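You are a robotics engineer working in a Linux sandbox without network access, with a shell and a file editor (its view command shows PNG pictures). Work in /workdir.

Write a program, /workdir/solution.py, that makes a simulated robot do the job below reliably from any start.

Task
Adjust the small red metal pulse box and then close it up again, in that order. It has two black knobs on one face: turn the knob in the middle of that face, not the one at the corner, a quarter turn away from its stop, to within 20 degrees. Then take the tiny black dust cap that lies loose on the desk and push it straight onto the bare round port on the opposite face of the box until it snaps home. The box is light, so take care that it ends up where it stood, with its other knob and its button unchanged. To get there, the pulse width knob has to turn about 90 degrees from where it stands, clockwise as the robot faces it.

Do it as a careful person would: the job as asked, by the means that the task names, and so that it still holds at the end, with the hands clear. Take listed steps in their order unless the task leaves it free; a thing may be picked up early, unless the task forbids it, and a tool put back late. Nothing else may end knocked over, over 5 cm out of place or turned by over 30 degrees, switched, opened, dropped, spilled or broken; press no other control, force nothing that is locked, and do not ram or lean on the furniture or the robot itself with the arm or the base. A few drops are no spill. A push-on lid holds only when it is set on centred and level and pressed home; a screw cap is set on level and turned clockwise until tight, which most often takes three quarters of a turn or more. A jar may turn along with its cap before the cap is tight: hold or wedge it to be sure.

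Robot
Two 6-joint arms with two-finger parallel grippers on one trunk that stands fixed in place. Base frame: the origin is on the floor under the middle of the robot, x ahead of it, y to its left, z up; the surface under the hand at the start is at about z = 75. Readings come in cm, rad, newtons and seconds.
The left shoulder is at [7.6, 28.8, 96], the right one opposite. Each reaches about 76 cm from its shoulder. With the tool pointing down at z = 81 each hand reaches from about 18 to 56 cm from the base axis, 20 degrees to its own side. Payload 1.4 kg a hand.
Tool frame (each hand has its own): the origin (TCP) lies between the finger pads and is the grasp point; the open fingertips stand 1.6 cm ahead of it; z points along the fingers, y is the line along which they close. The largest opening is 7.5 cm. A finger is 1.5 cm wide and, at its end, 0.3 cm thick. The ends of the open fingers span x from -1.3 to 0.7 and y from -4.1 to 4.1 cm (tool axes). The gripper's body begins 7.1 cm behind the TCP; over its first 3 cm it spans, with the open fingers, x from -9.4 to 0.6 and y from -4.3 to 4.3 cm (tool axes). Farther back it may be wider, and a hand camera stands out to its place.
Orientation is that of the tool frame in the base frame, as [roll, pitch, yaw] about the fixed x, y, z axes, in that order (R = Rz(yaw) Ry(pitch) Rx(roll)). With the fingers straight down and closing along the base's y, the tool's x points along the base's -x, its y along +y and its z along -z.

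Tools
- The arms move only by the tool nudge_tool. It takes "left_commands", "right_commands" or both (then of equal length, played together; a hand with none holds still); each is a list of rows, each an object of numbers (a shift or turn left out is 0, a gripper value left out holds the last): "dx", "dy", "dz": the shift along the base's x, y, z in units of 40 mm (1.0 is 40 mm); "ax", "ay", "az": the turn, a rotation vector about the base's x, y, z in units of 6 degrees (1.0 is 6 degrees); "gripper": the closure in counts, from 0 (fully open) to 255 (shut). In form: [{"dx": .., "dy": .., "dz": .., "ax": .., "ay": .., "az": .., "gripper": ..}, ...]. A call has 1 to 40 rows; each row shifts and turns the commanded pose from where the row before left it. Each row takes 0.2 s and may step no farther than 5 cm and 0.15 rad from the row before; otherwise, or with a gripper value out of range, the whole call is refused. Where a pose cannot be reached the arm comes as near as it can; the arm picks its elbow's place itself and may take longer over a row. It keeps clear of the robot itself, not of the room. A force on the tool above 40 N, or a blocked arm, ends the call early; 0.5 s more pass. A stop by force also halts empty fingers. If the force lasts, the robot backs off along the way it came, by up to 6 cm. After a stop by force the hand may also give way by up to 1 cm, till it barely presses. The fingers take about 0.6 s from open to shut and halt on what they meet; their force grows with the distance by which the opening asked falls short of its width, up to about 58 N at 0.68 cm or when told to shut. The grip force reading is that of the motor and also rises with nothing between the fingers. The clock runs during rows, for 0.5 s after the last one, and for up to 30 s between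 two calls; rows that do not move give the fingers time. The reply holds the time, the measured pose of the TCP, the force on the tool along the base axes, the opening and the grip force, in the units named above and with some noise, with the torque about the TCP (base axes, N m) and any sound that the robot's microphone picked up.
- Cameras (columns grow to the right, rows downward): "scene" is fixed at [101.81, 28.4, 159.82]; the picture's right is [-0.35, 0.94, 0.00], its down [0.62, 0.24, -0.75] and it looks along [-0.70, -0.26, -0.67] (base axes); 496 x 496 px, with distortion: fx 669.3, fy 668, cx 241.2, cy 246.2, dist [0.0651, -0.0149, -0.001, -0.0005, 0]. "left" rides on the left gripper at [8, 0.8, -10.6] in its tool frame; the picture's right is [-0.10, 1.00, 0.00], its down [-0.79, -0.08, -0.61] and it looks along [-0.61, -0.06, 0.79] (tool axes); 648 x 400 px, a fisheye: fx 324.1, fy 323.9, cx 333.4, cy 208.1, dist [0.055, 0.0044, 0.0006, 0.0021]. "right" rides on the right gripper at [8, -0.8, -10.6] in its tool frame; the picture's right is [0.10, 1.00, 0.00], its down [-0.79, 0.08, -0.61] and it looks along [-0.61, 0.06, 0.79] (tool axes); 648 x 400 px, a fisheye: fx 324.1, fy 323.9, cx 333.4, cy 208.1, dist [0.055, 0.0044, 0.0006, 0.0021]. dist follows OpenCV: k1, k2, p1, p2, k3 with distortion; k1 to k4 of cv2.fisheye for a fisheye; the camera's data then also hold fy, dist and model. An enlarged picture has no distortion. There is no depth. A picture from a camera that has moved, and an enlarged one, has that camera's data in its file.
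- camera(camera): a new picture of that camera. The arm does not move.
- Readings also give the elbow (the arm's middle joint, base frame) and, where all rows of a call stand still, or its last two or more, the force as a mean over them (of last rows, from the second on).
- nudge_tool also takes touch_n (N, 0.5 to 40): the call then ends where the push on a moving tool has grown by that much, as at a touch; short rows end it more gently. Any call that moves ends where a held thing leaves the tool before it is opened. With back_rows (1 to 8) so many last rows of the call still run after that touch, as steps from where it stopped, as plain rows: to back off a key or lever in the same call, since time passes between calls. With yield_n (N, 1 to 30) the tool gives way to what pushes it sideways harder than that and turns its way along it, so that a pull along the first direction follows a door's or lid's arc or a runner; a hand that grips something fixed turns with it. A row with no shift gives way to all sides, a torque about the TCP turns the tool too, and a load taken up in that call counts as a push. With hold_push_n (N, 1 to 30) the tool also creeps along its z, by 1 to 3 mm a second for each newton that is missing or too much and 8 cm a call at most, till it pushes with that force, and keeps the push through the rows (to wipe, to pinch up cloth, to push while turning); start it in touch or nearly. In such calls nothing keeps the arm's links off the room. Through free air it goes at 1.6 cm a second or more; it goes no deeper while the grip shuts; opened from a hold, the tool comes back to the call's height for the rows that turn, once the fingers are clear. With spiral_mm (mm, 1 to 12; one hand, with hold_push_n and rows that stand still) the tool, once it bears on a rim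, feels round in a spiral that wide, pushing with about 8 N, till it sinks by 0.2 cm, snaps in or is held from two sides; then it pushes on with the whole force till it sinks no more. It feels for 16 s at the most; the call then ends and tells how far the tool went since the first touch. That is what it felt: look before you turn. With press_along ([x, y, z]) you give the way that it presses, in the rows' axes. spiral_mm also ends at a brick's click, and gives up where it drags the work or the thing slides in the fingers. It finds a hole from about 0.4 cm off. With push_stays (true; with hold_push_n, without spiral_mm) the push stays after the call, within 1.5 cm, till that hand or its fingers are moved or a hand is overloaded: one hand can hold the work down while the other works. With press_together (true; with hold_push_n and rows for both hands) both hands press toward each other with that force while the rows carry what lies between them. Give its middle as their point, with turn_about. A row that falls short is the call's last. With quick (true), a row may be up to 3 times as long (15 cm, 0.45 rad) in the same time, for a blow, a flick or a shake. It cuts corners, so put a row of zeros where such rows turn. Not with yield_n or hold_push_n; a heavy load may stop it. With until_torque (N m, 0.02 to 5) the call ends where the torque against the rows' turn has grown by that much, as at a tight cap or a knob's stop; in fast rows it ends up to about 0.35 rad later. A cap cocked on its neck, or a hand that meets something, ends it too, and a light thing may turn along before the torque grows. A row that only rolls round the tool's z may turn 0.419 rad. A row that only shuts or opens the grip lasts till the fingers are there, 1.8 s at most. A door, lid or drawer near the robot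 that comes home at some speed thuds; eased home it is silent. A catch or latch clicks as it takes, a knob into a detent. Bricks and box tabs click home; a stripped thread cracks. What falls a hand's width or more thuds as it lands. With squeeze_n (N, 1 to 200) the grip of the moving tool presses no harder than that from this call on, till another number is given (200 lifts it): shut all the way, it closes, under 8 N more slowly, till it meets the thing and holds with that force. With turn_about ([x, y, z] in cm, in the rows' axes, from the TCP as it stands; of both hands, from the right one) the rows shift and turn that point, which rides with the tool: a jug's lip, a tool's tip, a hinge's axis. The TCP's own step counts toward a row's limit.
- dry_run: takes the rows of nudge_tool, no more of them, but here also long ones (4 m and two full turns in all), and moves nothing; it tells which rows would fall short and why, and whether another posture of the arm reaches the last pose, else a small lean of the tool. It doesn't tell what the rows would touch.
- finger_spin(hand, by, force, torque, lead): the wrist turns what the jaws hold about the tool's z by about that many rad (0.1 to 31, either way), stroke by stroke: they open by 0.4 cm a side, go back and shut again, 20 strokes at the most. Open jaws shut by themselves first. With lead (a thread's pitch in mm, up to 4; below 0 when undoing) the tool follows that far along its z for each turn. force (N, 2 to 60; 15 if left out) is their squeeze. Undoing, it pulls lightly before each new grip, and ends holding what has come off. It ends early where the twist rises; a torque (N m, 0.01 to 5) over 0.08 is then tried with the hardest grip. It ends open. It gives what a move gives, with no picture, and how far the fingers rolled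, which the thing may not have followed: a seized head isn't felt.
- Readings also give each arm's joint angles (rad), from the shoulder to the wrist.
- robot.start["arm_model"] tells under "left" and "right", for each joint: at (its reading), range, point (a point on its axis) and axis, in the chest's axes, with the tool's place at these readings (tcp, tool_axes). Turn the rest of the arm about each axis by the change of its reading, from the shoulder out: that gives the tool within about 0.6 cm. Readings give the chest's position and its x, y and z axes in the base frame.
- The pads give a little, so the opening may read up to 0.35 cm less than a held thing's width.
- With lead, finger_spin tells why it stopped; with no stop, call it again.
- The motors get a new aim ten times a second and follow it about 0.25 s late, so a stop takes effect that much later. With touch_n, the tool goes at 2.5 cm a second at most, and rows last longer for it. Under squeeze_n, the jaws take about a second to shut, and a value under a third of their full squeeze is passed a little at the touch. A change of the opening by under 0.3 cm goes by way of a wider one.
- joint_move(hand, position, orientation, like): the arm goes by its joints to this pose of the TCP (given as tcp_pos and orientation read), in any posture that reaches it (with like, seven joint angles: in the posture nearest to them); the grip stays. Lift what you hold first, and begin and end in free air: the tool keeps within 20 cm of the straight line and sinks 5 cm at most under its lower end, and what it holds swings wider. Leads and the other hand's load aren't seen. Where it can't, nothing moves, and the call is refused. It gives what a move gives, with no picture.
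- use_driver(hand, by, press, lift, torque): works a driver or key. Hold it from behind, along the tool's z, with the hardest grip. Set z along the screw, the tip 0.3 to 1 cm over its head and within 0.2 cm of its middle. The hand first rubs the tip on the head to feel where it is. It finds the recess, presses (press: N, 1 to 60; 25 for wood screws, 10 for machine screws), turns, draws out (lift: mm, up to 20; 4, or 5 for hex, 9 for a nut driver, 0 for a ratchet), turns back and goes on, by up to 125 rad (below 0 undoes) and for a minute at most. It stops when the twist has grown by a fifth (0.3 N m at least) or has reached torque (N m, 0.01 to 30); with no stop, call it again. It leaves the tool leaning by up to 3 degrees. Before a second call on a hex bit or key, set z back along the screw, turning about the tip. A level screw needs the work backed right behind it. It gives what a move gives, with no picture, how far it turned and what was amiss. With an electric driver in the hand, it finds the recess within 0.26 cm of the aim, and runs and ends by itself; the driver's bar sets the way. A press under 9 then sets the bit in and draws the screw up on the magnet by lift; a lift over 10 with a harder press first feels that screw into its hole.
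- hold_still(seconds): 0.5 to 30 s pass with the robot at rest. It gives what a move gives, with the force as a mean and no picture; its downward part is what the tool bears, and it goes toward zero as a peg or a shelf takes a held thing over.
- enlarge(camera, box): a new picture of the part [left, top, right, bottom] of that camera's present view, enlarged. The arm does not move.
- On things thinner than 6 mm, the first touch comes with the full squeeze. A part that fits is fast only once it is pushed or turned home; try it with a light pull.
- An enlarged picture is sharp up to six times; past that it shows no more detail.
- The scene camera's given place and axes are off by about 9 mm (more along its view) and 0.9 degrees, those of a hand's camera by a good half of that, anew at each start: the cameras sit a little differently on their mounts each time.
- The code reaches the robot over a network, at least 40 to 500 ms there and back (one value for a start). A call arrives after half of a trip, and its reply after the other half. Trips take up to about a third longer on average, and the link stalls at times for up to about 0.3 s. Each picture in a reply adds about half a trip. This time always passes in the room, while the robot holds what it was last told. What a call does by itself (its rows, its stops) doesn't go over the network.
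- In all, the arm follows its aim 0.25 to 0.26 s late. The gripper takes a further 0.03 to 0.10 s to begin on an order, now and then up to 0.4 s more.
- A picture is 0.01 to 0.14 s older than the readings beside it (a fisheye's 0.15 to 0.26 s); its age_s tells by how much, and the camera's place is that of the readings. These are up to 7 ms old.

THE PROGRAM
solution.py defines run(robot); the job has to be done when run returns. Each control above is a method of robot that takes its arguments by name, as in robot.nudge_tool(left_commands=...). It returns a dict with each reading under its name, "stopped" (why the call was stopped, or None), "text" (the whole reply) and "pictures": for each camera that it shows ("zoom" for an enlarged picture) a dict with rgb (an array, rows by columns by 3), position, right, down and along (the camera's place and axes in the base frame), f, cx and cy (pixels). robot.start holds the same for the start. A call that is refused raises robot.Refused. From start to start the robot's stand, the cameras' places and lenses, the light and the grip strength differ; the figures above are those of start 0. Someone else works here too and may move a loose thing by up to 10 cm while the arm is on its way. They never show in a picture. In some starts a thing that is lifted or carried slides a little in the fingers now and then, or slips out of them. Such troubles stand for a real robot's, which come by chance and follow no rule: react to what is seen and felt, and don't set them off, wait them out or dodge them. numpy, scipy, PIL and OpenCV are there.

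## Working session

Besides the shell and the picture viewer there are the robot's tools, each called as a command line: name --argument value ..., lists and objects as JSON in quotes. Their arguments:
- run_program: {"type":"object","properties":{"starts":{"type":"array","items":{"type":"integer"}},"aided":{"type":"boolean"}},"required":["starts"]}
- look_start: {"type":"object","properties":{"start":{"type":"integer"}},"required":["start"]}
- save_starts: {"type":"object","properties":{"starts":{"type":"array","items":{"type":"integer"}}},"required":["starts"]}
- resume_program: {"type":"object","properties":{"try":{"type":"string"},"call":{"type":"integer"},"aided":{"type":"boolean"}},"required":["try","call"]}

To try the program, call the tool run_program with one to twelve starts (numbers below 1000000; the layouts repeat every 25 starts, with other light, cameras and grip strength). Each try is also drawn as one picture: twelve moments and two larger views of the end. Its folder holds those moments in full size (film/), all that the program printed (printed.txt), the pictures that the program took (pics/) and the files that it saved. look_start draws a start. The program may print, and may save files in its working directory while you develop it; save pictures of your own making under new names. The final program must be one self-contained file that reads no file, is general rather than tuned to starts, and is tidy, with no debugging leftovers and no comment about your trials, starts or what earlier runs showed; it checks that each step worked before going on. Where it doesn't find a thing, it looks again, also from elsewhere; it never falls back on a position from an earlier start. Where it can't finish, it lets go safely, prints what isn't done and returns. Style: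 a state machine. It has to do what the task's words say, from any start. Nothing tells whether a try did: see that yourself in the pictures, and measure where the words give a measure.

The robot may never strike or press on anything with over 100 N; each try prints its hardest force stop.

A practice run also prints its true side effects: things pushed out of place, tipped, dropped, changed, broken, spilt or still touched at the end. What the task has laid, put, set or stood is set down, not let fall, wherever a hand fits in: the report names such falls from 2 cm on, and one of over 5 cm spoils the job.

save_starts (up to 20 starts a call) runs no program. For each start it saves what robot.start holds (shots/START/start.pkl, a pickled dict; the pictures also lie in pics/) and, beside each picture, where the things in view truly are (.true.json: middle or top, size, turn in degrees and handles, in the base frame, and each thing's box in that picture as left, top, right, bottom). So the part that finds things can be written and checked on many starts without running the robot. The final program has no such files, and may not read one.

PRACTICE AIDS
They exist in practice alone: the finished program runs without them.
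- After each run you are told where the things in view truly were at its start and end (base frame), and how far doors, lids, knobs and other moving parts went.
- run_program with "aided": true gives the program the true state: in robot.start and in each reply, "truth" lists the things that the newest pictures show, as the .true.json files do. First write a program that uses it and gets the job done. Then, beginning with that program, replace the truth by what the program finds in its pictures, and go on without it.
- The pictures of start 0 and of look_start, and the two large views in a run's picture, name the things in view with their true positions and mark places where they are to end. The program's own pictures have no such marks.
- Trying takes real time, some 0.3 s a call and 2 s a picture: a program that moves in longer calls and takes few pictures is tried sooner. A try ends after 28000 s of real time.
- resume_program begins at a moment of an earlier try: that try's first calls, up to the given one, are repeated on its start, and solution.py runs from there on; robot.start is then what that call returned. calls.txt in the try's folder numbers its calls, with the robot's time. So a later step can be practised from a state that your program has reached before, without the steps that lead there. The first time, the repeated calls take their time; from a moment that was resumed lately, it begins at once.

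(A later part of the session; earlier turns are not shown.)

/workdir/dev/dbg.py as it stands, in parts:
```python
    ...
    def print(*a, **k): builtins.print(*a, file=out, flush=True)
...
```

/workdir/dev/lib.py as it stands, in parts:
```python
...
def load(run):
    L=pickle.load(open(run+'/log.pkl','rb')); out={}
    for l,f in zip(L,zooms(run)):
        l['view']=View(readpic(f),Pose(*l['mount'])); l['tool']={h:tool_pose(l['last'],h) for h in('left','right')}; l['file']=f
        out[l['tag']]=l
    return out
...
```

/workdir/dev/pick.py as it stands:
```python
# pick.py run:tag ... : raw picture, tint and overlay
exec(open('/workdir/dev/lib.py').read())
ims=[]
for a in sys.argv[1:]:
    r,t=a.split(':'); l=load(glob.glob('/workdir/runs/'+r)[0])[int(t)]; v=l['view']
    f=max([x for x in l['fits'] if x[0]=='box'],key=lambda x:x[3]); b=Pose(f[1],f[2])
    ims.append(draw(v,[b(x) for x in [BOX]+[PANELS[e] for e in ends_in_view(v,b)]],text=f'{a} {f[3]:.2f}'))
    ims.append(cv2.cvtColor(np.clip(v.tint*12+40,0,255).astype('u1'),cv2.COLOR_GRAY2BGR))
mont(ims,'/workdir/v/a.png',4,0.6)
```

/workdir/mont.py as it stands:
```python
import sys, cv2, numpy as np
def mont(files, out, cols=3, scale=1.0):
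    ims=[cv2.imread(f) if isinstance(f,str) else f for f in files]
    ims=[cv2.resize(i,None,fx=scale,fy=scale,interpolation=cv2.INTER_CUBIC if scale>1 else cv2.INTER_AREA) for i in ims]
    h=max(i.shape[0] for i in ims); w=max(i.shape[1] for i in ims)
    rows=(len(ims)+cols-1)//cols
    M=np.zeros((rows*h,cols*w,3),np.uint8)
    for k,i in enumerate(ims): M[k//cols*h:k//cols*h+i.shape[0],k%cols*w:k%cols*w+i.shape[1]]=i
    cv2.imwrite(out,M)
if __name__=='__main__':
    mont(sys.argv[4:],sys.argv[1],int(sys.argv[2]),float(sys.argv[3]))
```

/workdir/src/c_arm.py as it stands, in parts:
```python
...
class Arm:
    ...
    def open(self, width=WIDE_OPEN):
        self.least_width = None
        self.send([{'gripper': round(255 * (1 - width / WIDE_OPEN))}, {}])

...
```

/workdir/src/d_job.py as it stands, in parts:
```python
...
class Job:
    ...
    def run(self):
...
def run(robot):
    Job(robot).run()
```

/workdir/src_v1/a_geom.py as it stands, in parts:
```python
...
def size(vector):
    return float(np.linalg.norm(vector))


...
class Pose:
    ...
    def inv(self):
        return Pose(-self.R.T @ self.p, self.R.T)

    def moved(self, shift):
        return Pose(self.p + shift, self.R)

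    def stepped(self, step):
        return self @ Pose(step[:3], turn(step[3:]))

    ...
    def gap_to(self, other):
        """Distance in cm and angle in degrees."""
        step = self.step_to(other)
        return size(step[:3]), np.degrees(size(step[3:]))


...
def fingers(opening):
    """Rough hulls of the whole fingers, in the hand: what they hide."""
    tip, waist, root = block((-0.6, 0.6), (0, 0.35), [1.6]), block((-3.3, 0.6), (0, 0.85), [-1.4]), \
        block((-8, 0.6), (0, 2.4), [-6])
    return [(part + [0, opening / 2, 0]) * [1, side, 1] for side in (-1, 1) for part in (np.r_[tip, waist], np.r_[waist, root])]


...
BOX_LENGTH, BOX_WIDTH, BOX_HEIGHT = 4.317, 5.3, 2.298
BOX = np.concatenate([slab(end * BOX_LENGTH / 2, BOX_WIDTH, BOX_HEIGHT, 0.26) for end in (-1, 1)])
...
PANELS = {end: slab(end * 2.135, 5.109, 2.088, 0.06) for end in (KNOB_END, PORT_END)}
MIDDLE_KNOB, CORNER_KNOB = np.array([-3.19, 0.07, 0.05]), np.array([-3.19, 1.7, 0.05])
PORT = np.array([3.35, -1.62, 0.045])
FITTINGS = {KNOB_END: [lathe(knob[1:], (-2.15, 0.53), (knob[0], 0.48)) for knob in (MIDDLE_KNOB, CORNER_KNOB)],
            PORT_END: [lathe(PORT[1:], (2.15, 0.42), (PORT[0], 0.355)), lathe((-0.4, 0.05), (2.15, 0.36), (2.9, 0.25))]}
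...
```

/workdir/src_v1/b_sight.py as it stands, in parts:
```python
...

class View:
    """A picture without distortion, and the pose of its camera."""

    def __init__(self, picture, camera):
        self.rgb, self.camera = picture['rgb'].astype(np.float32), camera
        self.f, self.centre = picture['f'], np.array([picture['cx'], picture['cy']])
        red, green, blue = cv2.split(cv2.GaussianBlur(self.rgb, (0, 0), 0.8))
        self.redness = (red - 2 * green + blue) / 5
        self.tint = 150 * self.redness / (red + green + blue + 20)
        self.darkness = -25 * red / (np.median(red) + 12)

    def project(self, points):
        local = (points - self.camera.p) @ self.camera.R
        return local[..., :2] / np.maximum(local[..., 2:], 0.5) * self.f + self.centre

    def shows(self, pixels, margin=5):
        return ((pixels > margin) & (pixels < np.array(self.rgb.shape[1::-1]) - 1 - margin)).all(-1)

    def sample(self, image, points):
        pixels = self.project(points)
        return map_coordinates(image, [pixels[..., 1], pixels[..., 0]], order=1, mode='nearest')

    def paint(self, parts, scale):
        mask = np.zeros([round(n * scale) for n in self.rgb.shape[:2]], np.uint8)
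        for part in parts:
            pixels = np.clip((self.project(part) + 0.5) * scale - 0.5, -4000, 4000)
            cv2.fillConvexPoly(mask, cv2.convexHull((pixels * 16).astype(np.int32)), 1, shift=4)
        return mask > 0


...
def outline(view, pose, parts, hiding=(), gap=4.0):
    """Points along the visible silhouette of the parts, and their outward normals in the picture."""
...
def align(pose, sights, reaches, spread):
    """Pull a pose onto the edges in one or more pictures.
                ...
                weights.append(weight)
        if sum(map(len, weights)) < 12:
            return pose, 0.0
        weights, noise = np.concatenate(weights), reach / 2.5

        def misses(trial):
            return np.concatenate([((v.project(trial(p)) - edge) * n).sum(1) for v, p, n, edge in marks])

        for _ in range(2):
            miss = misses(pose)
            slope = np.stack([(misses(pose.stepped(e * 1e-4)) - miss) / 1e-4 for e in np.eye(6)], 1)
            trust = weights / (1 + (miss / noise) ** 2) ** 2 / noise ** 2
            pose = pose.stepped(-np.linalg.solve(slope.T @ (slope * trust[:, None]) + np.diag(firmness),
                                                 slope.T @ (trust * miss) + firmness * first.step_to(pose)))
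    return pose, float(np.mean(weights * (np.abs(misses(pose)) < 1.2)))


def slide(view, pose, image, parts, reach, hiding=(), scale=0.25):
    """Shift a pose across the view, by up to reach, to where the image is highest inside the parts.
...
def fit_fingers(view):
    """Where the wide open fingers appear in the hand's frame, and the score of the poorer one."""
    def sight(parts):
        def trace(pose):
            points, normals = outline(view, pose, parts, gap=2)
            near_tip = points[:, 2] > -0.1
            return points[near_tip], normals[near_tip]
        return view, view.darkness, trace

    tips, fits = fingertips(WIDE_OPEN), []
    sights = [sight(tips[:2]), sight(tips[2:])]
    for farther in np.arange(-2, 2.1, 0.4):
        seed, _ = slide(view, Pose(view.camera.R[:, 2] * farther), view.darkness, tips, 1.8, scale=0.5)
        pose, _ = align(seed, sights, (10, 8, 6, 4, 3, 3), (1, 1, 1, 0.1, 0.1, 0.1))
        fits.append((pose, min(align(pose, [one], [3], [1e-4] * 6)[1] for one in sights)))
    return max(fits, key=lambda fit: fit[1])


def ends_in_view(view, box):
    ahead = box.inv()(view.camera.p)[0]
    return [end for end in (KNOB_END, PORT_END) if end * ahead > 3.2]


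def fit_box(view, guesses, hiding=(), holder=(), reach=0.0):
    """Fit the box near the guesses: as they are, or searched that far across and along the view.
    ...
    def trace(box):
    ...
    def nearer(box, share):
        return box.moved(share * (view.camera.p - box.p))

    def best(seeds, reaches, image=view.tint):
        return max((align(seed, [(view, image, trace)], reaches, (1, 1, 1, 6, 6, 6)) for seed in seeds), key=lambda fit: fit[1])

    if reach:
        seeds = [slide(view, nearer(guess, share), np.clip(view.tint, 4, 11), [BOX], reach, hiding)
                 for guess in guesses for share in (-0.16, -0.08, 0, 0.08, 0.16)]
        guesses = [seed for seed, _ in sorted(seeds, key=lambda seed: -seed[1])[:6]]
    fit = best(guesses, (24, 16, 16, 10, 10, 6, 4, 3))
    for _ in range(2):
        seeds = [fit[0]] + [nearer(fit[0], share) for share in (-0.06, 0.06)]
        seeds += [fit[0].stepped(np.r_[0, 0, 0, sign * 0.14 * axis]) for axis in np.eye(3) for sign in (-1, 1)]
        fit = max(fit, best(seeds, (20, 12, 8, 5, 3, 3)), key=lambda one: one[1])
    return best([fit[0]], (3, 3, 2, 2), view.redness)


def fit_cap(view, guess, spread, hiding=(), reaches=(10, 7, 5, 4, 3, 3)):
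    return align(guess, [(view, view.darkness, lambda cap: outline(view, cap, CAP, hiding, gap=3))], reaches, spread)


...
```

View /workdir/v/a.png

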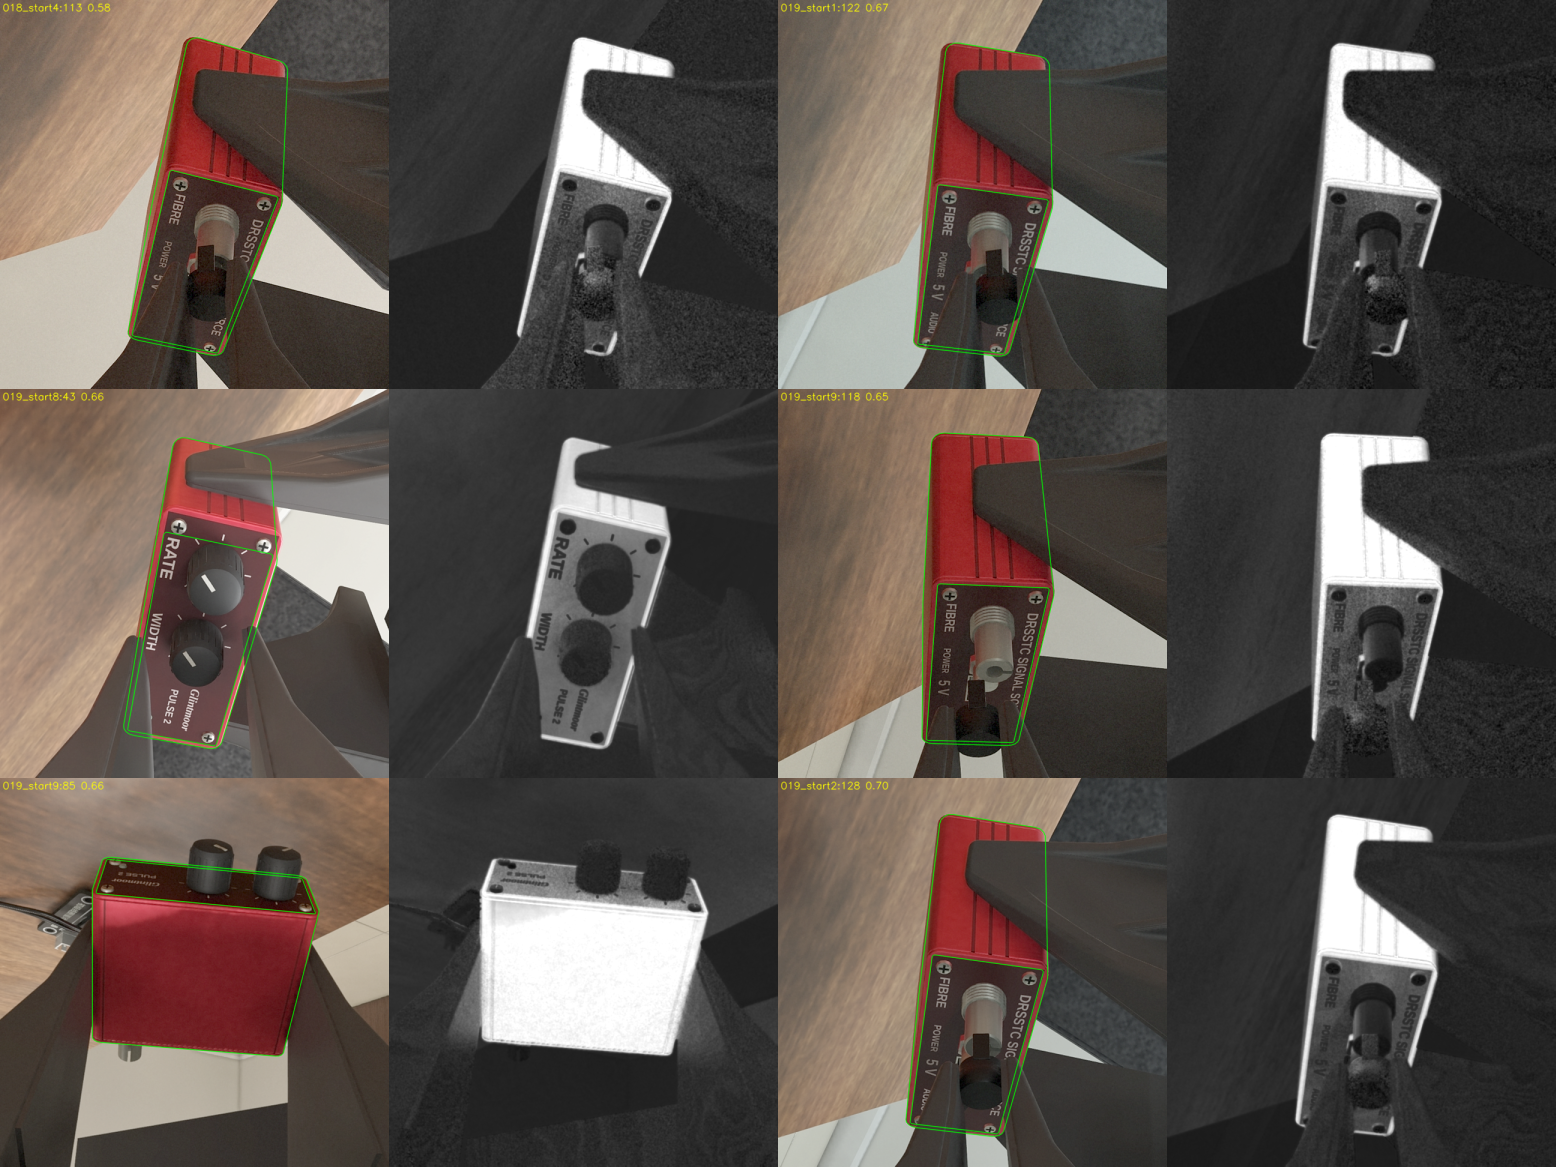

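```bash
cd /workdir && python - <<'E'
import re
s=open('src/b_sight.py').read()
old="""    for _ in range(2):
        seeds = [fit[0]] + [nearer(fit[0], share) for share in (-0.06, 0.06)]
        seeds += [fit[0].stepped(np.r_[0, 0, 0, sign * 0.14 * axis]) for axis in np.eye(3) for sign in (-1, 1)]
        fit = max(fit, best(seeds, (20, 12, 8, 5, 3, 3)), key=lambda one: one[1])
"""
new="""    for stride in (0.14, 0.1, 0.05):
        seeds = [fit[0]] + [nearer(fit[0], sign * 0.43 * stride) for sign in (-1, 1)]
        seeds += [fit[0].stepped(np.r_[0, 0, 0, sign * stride * axis]) for axis in np.eye(3) for sign in (-1, 1)]
        fit = max(fit, best(seeds, [reach for reach in (20, 12, 8, 5, 3, 3) if reach < 210 * stride]), key=lambda one: one[1])
"""
assert old in s
open('src/b_sight.py','w').write(s.replace(old,new))
E
cat > dev/t3.py <<'E'
exec(open('/workdir/dev/lib.py').read())
import time
from multiprocessing import Pool
def one(run):
    L=load(run); o=[]; held=None
    for t,l in L.items():
        f=[x for x in l['fits'] if x[0]=='box']
        if not f: continue
        f=max(f,key=lambda x:x[3]); b=Pose(f[1],f[2])
        if 'see_held_box' in l['where']: held=b
        if f[3]<0.78 and ('see_presented_box' in l['where'] or 'see_held_box' in l['where']):
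            holder=[held.inv()(p) for p in fingers(BOX_WIDTH)] if l['h']=='left' else ()
            t0=time.process_time(); n,s=fit_box(l['view'],[b],fingers(l['last'][l['h']+'_width']),holder)
            o.append(f"{run[-7:]} {t} {l['h']} {f[3]:.2f}->{s:.2f} port {(n.inv()(b(PORT))-PORT).round(2)} knob {(n.inv()(b(MIDDLE_KNOB))-MIDDLE_KNOB).round(2)} ang {n.gap_to(b)[1]:.1f} cam {n.inv()(l['view'].camera.p).round(1)} {time.process_time()-t0:.1f}s")
    return o
with Pool(4) as p:
    for o in p.map(one,sorted(glob.glob('/workdir/runs/01[89]*'))):
        for x in o: print(x)
E
nproc; OMP_NUM_THREADS=1 python dev/t3.py
```

```text
2
_start0 102 left 0.77->0.78 port [ 0. -0.  0.] knob [ 0. -0. -0.] ang 0.0 cam [ 12.6 -13.1  -1.6] 0.8s
_start4 113 left 0.58->0.92 port [-0.05  0.04 -0.02] knob [-0.05  0.02  0.11] ang 1.1 cam [ 13.4 -12.   -1.7] 0.7s
_start1 118 left 0.70->0.89 port [-0.01  0.01 -0.01] knob [-0.01  0.01  0.05] ang 0.5 cam [ 13.2 -12.6  -1.5] 0.9s
_start1 120 left 0.73->0.69 port [ 0.01 -0.01  0.01] knob [ 0.01 -0.   -0.03] ang 0.3 cam [ 13.1 -12.6  -1.4] 0.7s
_start1 122 left 0.67->0.67 port [-0.  0.  0.] knob [-0.  0. -0.] ang 0.0 cam [ 13.  -12.7  -1.3] 0.9s
start10 43 left 0.76->0.76 port [ 0. -0.  0.] knob [ 0. -0. -0.] ang 0.0 cam [-16.6   7.5  -1.3] 1.0s
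start10 128 left 0.75->0.75 port [ 0. -0.  0.] knob [ 0. -0. -0.] ang 0.0 cam [ 12.6 -13.3  -1.6] 0.9s
start13 101 left 0.75->0.75 port [ 0. -0. -0.] knob [ 0. -0.  0.] ang 0.0 cam [ 12.2 -12.3  -1.5] 0.9s
start14 36 left 0.77->0.83 port [ 0.09 -0.07  0.01] knob [ 0.1  -0.03  0.02] ang 0.4 cam [-16.    7.2  -3.5] 1.0s
start14 122 left 0.75->0.95 port [-0.01  0.01 -0.01] knob [-0.01  0.    0.04] ang 0.4 cam [ 12.8 -13.   -1.5] 0.8s
_start2 128 left 0.70->0.70 port [ 0. -0. -0.] knob [ 0. -0.  0.] ang 0.0 cam [ 14.3 -13.2  -1.4] 0.8s
_start2 130 left 0.72->0.72 port [ 0. -0. -0.] knob [ 0. -0.  0.] ang 0.0 cam [ 14.3 -13.2  -1.4] 0.6s
_start2 132 left 0.70->0.70 port [ 0. -0.  0.] knob [ 0. -0. -0.] ang 0.0 cam [ 14.3 -13.2  -1.4] 0.8s
_start2 136 left 0.76->0.77 port [-0.  0.  0.] knob [-0.  0. -0.] ang 0.0 cam [ 14.  -13.3  -1.4] 0.6s
_start5 102 left 0.74->0.73 port [ 0. -0. -0.] knob [ 0. -0.  0.] ang 0.0 cam [ 12.5 -13.7  -1.2] 0.6s
_start7 90 right 0.72->0.72 port [ 0.  0. -0.] knob [ 0. -0. -0.] ang 0.0 cam [-7.4 -0.5 13.1] 0.5s
_start7 121 left 0.69->0.69 port [ 0. -0.  0.] knob [ 0. -0. -0.] ang 0.0 cam [ 13.3 -13.1  -2.1] 0.6s
_start7 125 left 0.70->0.70 port [-0.  0.  0.] knob [-0.  0. -0.] ang 0.0 cam [ 13.1 -13.   -2.5] 0.6s
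_start7 143 left 0.73->0.73 port [-0.  0.  0.] knob [-0.  0.  0.] ang 0.0 cam [ 13.6 -12.9  -2.6] 0.6s
_start7 145 left 0.78->0.78 port [-0.  0. -0.] knob [-0.  0.  0.] ang 0.0 cam [ 12.9 -13.5  -2. ] 0.6s
_start7 187 left 0.74->0.74 port [ 0. -0. -0.] knob [ 0.  0. -0.] ang 0.0 cam [ 13.5 -13.1  -2.1] 0.6s
_start7 259 right 0.76->0.76 port [-0. -0.  0.] knob [-0. -0.  0.] ang 0.0 cam [-7.  -0.6 11.1] 0.5s
_start8 43 left 0.66->0.67 port [-0. -0. -0.] knob [-0.  0. -0.] ang 0.0 cam [-14.9   9.4  -1.2] 0.7s
_start8 138 right 0.77->0.77 port [-0.  0. -0.] knob [ 0.  0. -0.] ang 0.0 cam [-6.7 -0.4 10.7] 0.7s
_start9 85 right 0.66->0.66 port [ 0.  0. -0.] knob [ 0. -0. -0.] ang 0.0 cam [-7.8 -0.9 13.1] 0.6s
_start9 94 left 0.70->0.66 port [ 0.01 -0.01 -0.  ] knob [ 0.01 -0.01  0.01] ang 0.2 cam [ 13.6 -13.7  -1.5] 0.7s
_start9 96 left 0.66->0.66 port [-0.  0. -0.] knob [-0.  0.  0.] ang 0.0 cam [ 13.1 -13.7  -1.6] 0.9s
_start9 98 left 0.67->0.67 port [ 0. -0. -0.] knob [ 0. -0. -0.] ang 0.0 cam [ 12.8 -13.5  -1.7] 0.9s
_start9 112 left 0.67->0.79 port [-0.01  0.01 -0.01] knob [-0.01  0.01  0.05] ang 0.6 cam [ 12.2 -13.7  -1.5] 0.9s
_start9 118 left 0.65->0.65 port [ 0. -0.  0.] knob [ 0. -0. -0.] ang 0.0 cam [ 13.2 -13.6  -1.7] 0.9s
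_start9 124 left 0.76->0.76 port [-0.  0. -0.] knob [-0.  0.  0.] ang 0.0 cam [ 12.7 -13.7  -1.4] 0.8s
```

```bash
cd /workdir && grep -A3 -E "look (3[5-9]|4[0-9]) " runs/019_start8/out.txt | grep -E "look|box <|knob|pointer" | cut -c1-150; python dev/pick.py 019_start8:41 019_start8:43 019_start8:45 019_start10:43
```

```text
   look 35 left present_knobs/see_presented_box/see_box  widt=0.0 box[39.4, -7.5, 80.7] y-51.0 t37 rate=0.0
     box <[-10.82  -0.25  -1.06] [68.4 66.5 71.2]> 1.0
   look 37 left line_up/see_presented_box/see_box  widt=0.0 box[39.4, -7.5, 80.7] y-52.0 t37 rate=0.0
     box <[-6.02 -0.27  0.72] [50.9 78.1 52.2]> 0.96
   look 39 left line_up/see_presented_box/see_box  widt=0.0 box[39.4, -7.5, 80.7] y-52.0 t37 rate=0.0
     box <[-5.89 -0.02 -0.15] [51.8 79.2 51.6]> 0.99
pointer -134.90022521266027 -134.91679637783088
knob miss [-0.12  0.23  1.65]
   look 41 left turn_knob/see_presented_box/see_box  widt=0.0 box[39.4, -7.6, 80.7] y-52.0 t37 rate=0.0
     box <[-4.89 -0.04  0.02] [55.  77.7 54. ]> 0.86
knob miss [-0.02  0.08  0.65]
   look 43 left turn_knob/see_presented_box/see_box  widt=0.0 box[39.4, -7.6, 80.7] y-52.0 t37 rate=0.0
     box <[-4.36  0.55 -0.02] [59.9 73.6 51.6]> 0.66
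     box <[-4.36  0.55 -0.02] [59.9 73.6 51.6]> 0.66
knob miss [-0.59 -0.06  0.17]
   look 45 left turn_knob/see_presented_box/see_box  widt=0.0 box[39.4, -7.6, 80.7] y-52.0 t37 rate=0.0
     box <[-4.01 -0.51  0.33] [59.3 74.8 55.6]> 0.91
knob miss [ 0.5  -0.1  -0.25]
   look 47 left turn_knob/see_presented_box/see_box  widt=0.0 box[39.5, -7.6, 80.7] y-52.0 t37 rate=0.0
     box <[-4.09 -0.23  0.11] [55.7 76.9 53.8]> 0.86
knob miss [ 0.18  0.05 -0.15]
```

View /workdir/v/a.png

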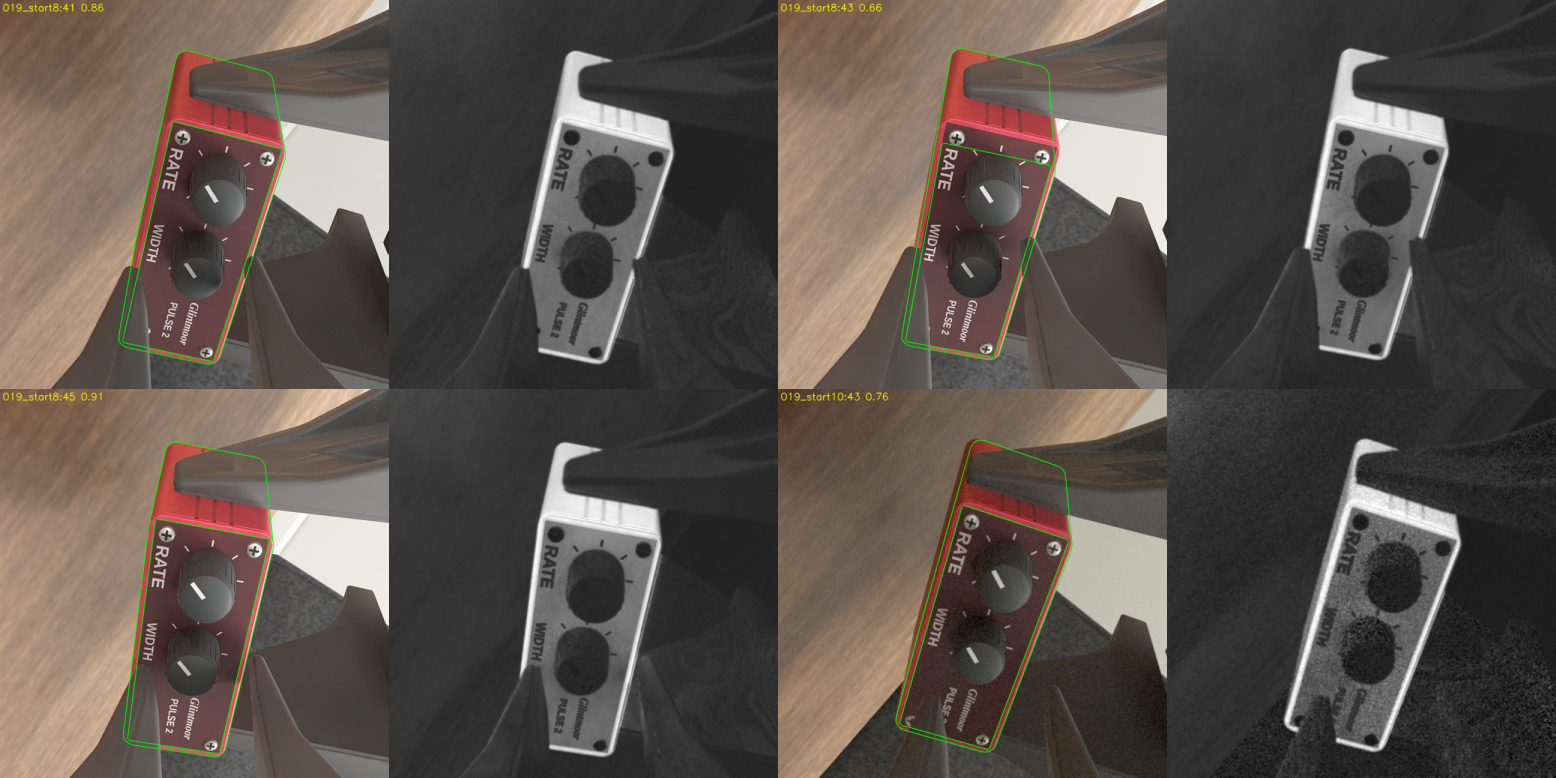

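```bash
cd /workdir && cat > dev/t4.py <<'E'
# replay: every left look at the presented box, from the guess that the readings gave (plus noise)
exec(open('/workdir/dev/lib.py').read())
import time
from multiprocessing import Pool
def one(run):
    L=load(run); o=[]; held=prev=None; rng=np.random.default_rng(1)
    for t,l in L.items():
        f=[x for x in l['fits'] if x[0]=='box']
        if not f: continue
        f=max(f,key=lambda x:x[3]); b=Pose(f[1],f[2])
        if 'see_held_box' in l['where']: held=b; prev=None
        if 'see_presented_box' in l['where']:
            rel=l['tool']['left'].inv()@l['tool']['right']
            if prev is not None and (f[3]<0.8 or t%5==0):
                holder=[held.inv()(p) for p in fingers(BOX_WIDTH)]
                g=l['tool']['left'].inv()@prev@l['tool']['right']@held
                t0=time.process_time(); n,s=fit_box(l['view'],[g],fingers(l['last']['left_width']),holder)
                P=PORT if b.inv().p[0]>0 else MIDDLE_KNOB
                o.append((run[-7:],t,f[3],s,size(n(P)-b(P)),size(g(P)-n(P)),time.process_time()-t0))
            if f[3]>0.7 or prev is None: prev=l['tool']['left']@b@(l['tool']['right']@held).inv()
    return o
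with Pool(2) as p: R=sum(p.map(one,sorted(glob.glob('/workdir/runs/01[89]*'))),[])
for r in R:
    if r[4]>0.06 or r[3]<0.66: print(r[0],r[1],np.array(r[2:]).round(2))
A=np.array([r[2:] for r in R]); print(len(A),A.mean(0),np.percentile(A[:,1],[0,5,25,50]),np.percentile(A[:,3],[50,90,99,100]))
E
OMP_NUM_THREADS=1 python dev/t4.py
python - <<'E'
s=open('/workdir/src/b_sight.py').read()
old="""    fit = best(guesses, (24, 16, 16, 10, 10, 6, 4, 3))
"""
new="""    fit = max((best(guesses, REACHES[skipped:]) for skipped in (0, 1, 3, 5)), key=score_of)
"""
assert old in s
s=s.replace(old,new)
s=s.replace("""    for stride in (0.14, 0.1, 0.05):
""","""    for stride, skipped in ((0.14, 1), (0.1, 1), (0.05, 4)):
""").replace("""        fit = max(fit, best(seeds, [reach for reach in (20, 12, 8, 5, 3, 3) if reach < 210 * stride]), key=lambda one: one[1])
""","""        fit = max(fit, best(seeds, REACHES[skipped:]), key=score_of)
""")
s=s.replace("""class View:
""","""REACHES = (26, 18, 14, 10, 8, 5, 4, 3)       # pixels within which edges are sought, round by round


def score_of(fit):
    return fit[1]


class View:
""",1)
s=s.replace("key=lambda fit: fit[1]","key=score_of")
open('/workdir/src/b_sight.py','w').write(s)
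E
OMP_NUM_THREADS=1 python dev/t4.py
```

```text
_start4 113 [0.58 0.92 0.07 0.11 0.52]
_start1 110 [0.95 0.81 0.14 0.13 0.53]
start11 40 [0.91 0.93 0.09 0.09 0.55]
start14 26 [0.8  0.85 0.11 0.05 0.57]
start14 36 [0.77 0.83 0.1  0.11 0.57]
_start3 45 [0.94 0.74 0.09 0.2  0.56]
_start9 96 [0.66 0.66 0.   0.14 0.75]
_start9 118 [0.65 0.65 0.   0.15 0.76]
149 [0.867 0.87  0.006 0.084 0.575] [0.647 0.694 0.821 0.878] [0.073 0.145 0.32  0.449]
_start1 110 [0.95 0.81 0.14 0.13 0.87]
_start1 122 [0.67 0.78 0.07 0.09 0.64]
start14 26 [0.8  0.87 0.1  0.05 1.03]
start14 36 [0.77 0.85 0.1  0.11 0.7 ]
_start3 45 [0.94 0.74 0.09 0.2  1.02]
_start7 123 [0.78 0.69 0.06 0.06 0.76]
_start7 145 [0.78 0.67 0.06 0.15 0.94]
_start9 96 [0.66 0.66 0.   0.14 0.92]
_start9 118 [0.65 0.65 0.   0.15 0.67]
149 [0.867 0.869 0.008 0.083 0.816] [0.647 0.693 0.825 0.878] [0.07  0.145 0.32  0.449]
```

```bash
cd /workdir && python - <<'E'
s=open('/workdir/src/b_sight.py').read()
a=s.index("    fit = max((best(guesses, REACHES[skipped:])"); b=s.index("def fit_cap")
s=s[:a]+"""    def shaken(box, angle):
        return [box] + [seed for sign in (-1, 1) for seed in [nearer(box, sign * 0.43 * angle)] +
                        [box.stepped(np.r_[0, 0, 0, sign * angle * axis]) for axis in np.eye(3)]]

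    box = max((best(guesses, REACHES[skipped:]) for skipped in (0, 3)), key=score_of)[0]
    for angle in (0.14, 0.1):
        box = best(shaken(box, angle), REACHES[1:])[0]
    return best(shaken(box, 0.04) + shaken(box, 0.015)[1:], (8, 5, 3, 3, 2, 2), view.redness)


"""+s[b:]
open('/workdir/src/b_sight.py','w').write(s)
E
sed -n '/^def fit_box/,/^def fit_cap/p' src/b_sight.py; OMP_NUM_THREADS=1 python dev/t4.py
```

```text
def fit_box(view, guesses, hiding=(), holder=(), reach=0.0):
    """Fit the box near the guesses: as they are, or searched that far across and along the view.

    hiding: parts in front of it, in the view's frame; holder: fingers on it, in its own frame.
    """
    def trace(box):
        ends, side = ends_in_view(view, box), np.sign(box.inv()(view.camera.p)[1])
        screens = list(hiding) + [box(part) for end in ends for part in FITTINGS[end]]
        screens += [box(part) for part in holder if part[0, 1] * side > 0]
        points, normals = outline(view, box, [BOX], screens, gap=5)
        for end in ends:
            rim, outward = outline(view, box, [PANELS[end]], screens, gap=5)
            points, normals = np.r_[points, rim], np.r_[normals, -outward]
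        return points, normals

    def nearer(box, share):
        return box.moved(share * (view.camera.p - box.p))

    def best(seeds, reaches, image=view.tint):
        return max((align(seed, [(view, image, trace)], reaches, (1, 1, 1, 6, 6, 6)) for seed in seeds), key=score_of)

    if reach:
        seeds = [slide(view, nearer(guess, share), np.clip(view.tint, 4, 11), [BOX], reach, hiding)
                 for guess in guesses for share in (-0.16, -0.08, 0, 0.08, 0.16)]
        guesses = [seed for seed, _ in sorted(seeds, key=lambda seed: -seed[1])[:6]]
    def shaken(box, angle):
        return [box] + [seed for sign in (-1, 1) for seed in [nearer(box, sign * 0.43 * angle)] +
                        [box.stepped(np.r_[0, 0, 0, sign * angle * axis]) for axis in np.eye(3)]]

    box = max((best(guesses, REACHES[skipped:]) for skipped in (0, 3)), key=score_of)[0]
    for angle in (0.14, 0.1):
        box = best(shaken(box, angle), REACHES[1:])[0]
    return best(shaken(box, 0.04) + shaken(box, 0.015)[1:], (8, 5, 3, 3, 2, 2), view.redness)


def fit_cap(view, guess, spread, hiding=(), reaches=(10, 7, 5, 4, 3, 3)):
_start4 113 [0.58 0.71 0.17 0.24 0.8 ]
_start1 122 [0.67 0.78 0.07 0.09 1.07]
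start13 105 [0.83 0.85 0.1  0.07 0.78]
start14 26 [0.8  0.87 0.1  0.05 0.84]
start14 36 [0.77 0.85 0.1  0.11 0.89]
_start7 121 [0.69 0.82 0.14 0.08 0.81]
_start7 125 [0.7  0.81 0.14 0.03 1.02]
_start7 143 [0.73 0.84 0.14 0.06 0.84]
_start7 187 [0.74 0.86 0.14 0.05 0.87]
_start8 43 [0.66 0.72 0.23 0.23 0.9 ]
_start9 118 [0.65 0.65 0.01 0.15 0.88]
149 [0.867 0.887 0.016 0.08  0.916] [0.646 0.772 0.853 0.887] [0.07  0.137 0.271 0.338]
```

```bash
cd /workdir && python - <<'E'
s=open('/workdir/src/b_sight.py').read()
a=s.index("    def trace(box):\n        ends, side"); b=s.index("def fit_cap")
s=s[:a]+'''    def trace(box):
        ends, eye = ends_in_view(view, box), box.inv()(view.camera.p)
        screens = list(hiding) + [box(part) for end in ends for part in FITTINGS[end]]
        screens += [box(part) for part in holder if part[0, 1] * eye[1] > 0]
        points, normals = outline(view, box, [BOX], screens, gap=5)
        if ends and 0 < abs(eye[2]) - BOX_HEIGHT / 2 < 0.1 * size(eye):     # a face seen edge-on has no clear outline
            clear = points[:, 2] * np.sign(eye[2]) < BOX_HEIGHT / 2 - 0.1
            points, normals = points[clear], normals[clear]
        for end in ends:
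            rim, outward = outline(view, box, [PANELS[end]], screens, gap=5)
            points, normals = np.r_[points, rim], np.r_[normals, -outward]
        return points, normals

    def nearer(box, share):
        return box.moved(share * (view.camera.p - box.p))

    def shaken(box, angle):
        return [box] + [seed for sign in (-1, 1) for seed in [nearer(box, sign * 0.43 * angle)] +
                        [box.stepped(np.r_[0, 0, 0, sign * angle * axis]) for axis in np.eye(3)]]

    def best(seeds, reaches, image=view.tint):
        return max((align(seed, [(view, image, trace)], reaches, (1, 1, 1, 6, 6, 6)) for seed in seeds), key=score_of)

    if reach:
        seeds = [slide(view, nearer(guess, share), np.clip(view.tint, 4, 11), [BOX], reach, hiding)
                 for guess in guesses for share in (-0.16, -0.08, 0, 0.08, 0.16)]
        guesses = [seed for seed, _ in sorted(seeds, key=score_of, reverse=True)[:6]]
    box = max((best(guesses, REACHES[skipped:]) for skipped in (0, 3)), key=score_of)[0]
    for angle in (0.14, 0.1):
        box = best(shaken(box, angle), REACHES[1:])[0]
    return best(shaken(box, 0.03), (8, 5, 3, 3, 2, 2), view.redness)


'''+s[b:]
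open('/workdir/src/b_sight.py','w').write(s)
E
OMP_NUM_THREADS=1 python dev/t4.py
```

```text
start11 40 [0.91 1.   0.08 0.09 0.65]
start13 105 [0.83 0.83 0.1  0.08 0.64]
start14 26 [0.8  0.85 0.11 0.05 0.8 ]
start14 36 [0.77 0.84 0.1  0.11 0.83]
_start5 102 [0.74 0.83 0.1  0.1  0.66]
_start7 121 [0.69 0.84 0.14 0.08 0.63]
_start7 125 [0.7  0.79 0.14 0.03 0.63]
_start7 143 [0.73 0.84 0.14 0.06 0.62]
_start7 187 [0.74 0.9  0.14 0.05 0.62]
_start8 43 [0.66 0.82 0.52 0.07 0.97]
149 [0.867 0.92  0.022 0.079 0.803] [0.754 0.812 0.877 0.925] [0.068 0.134 0.273 0.338]
```

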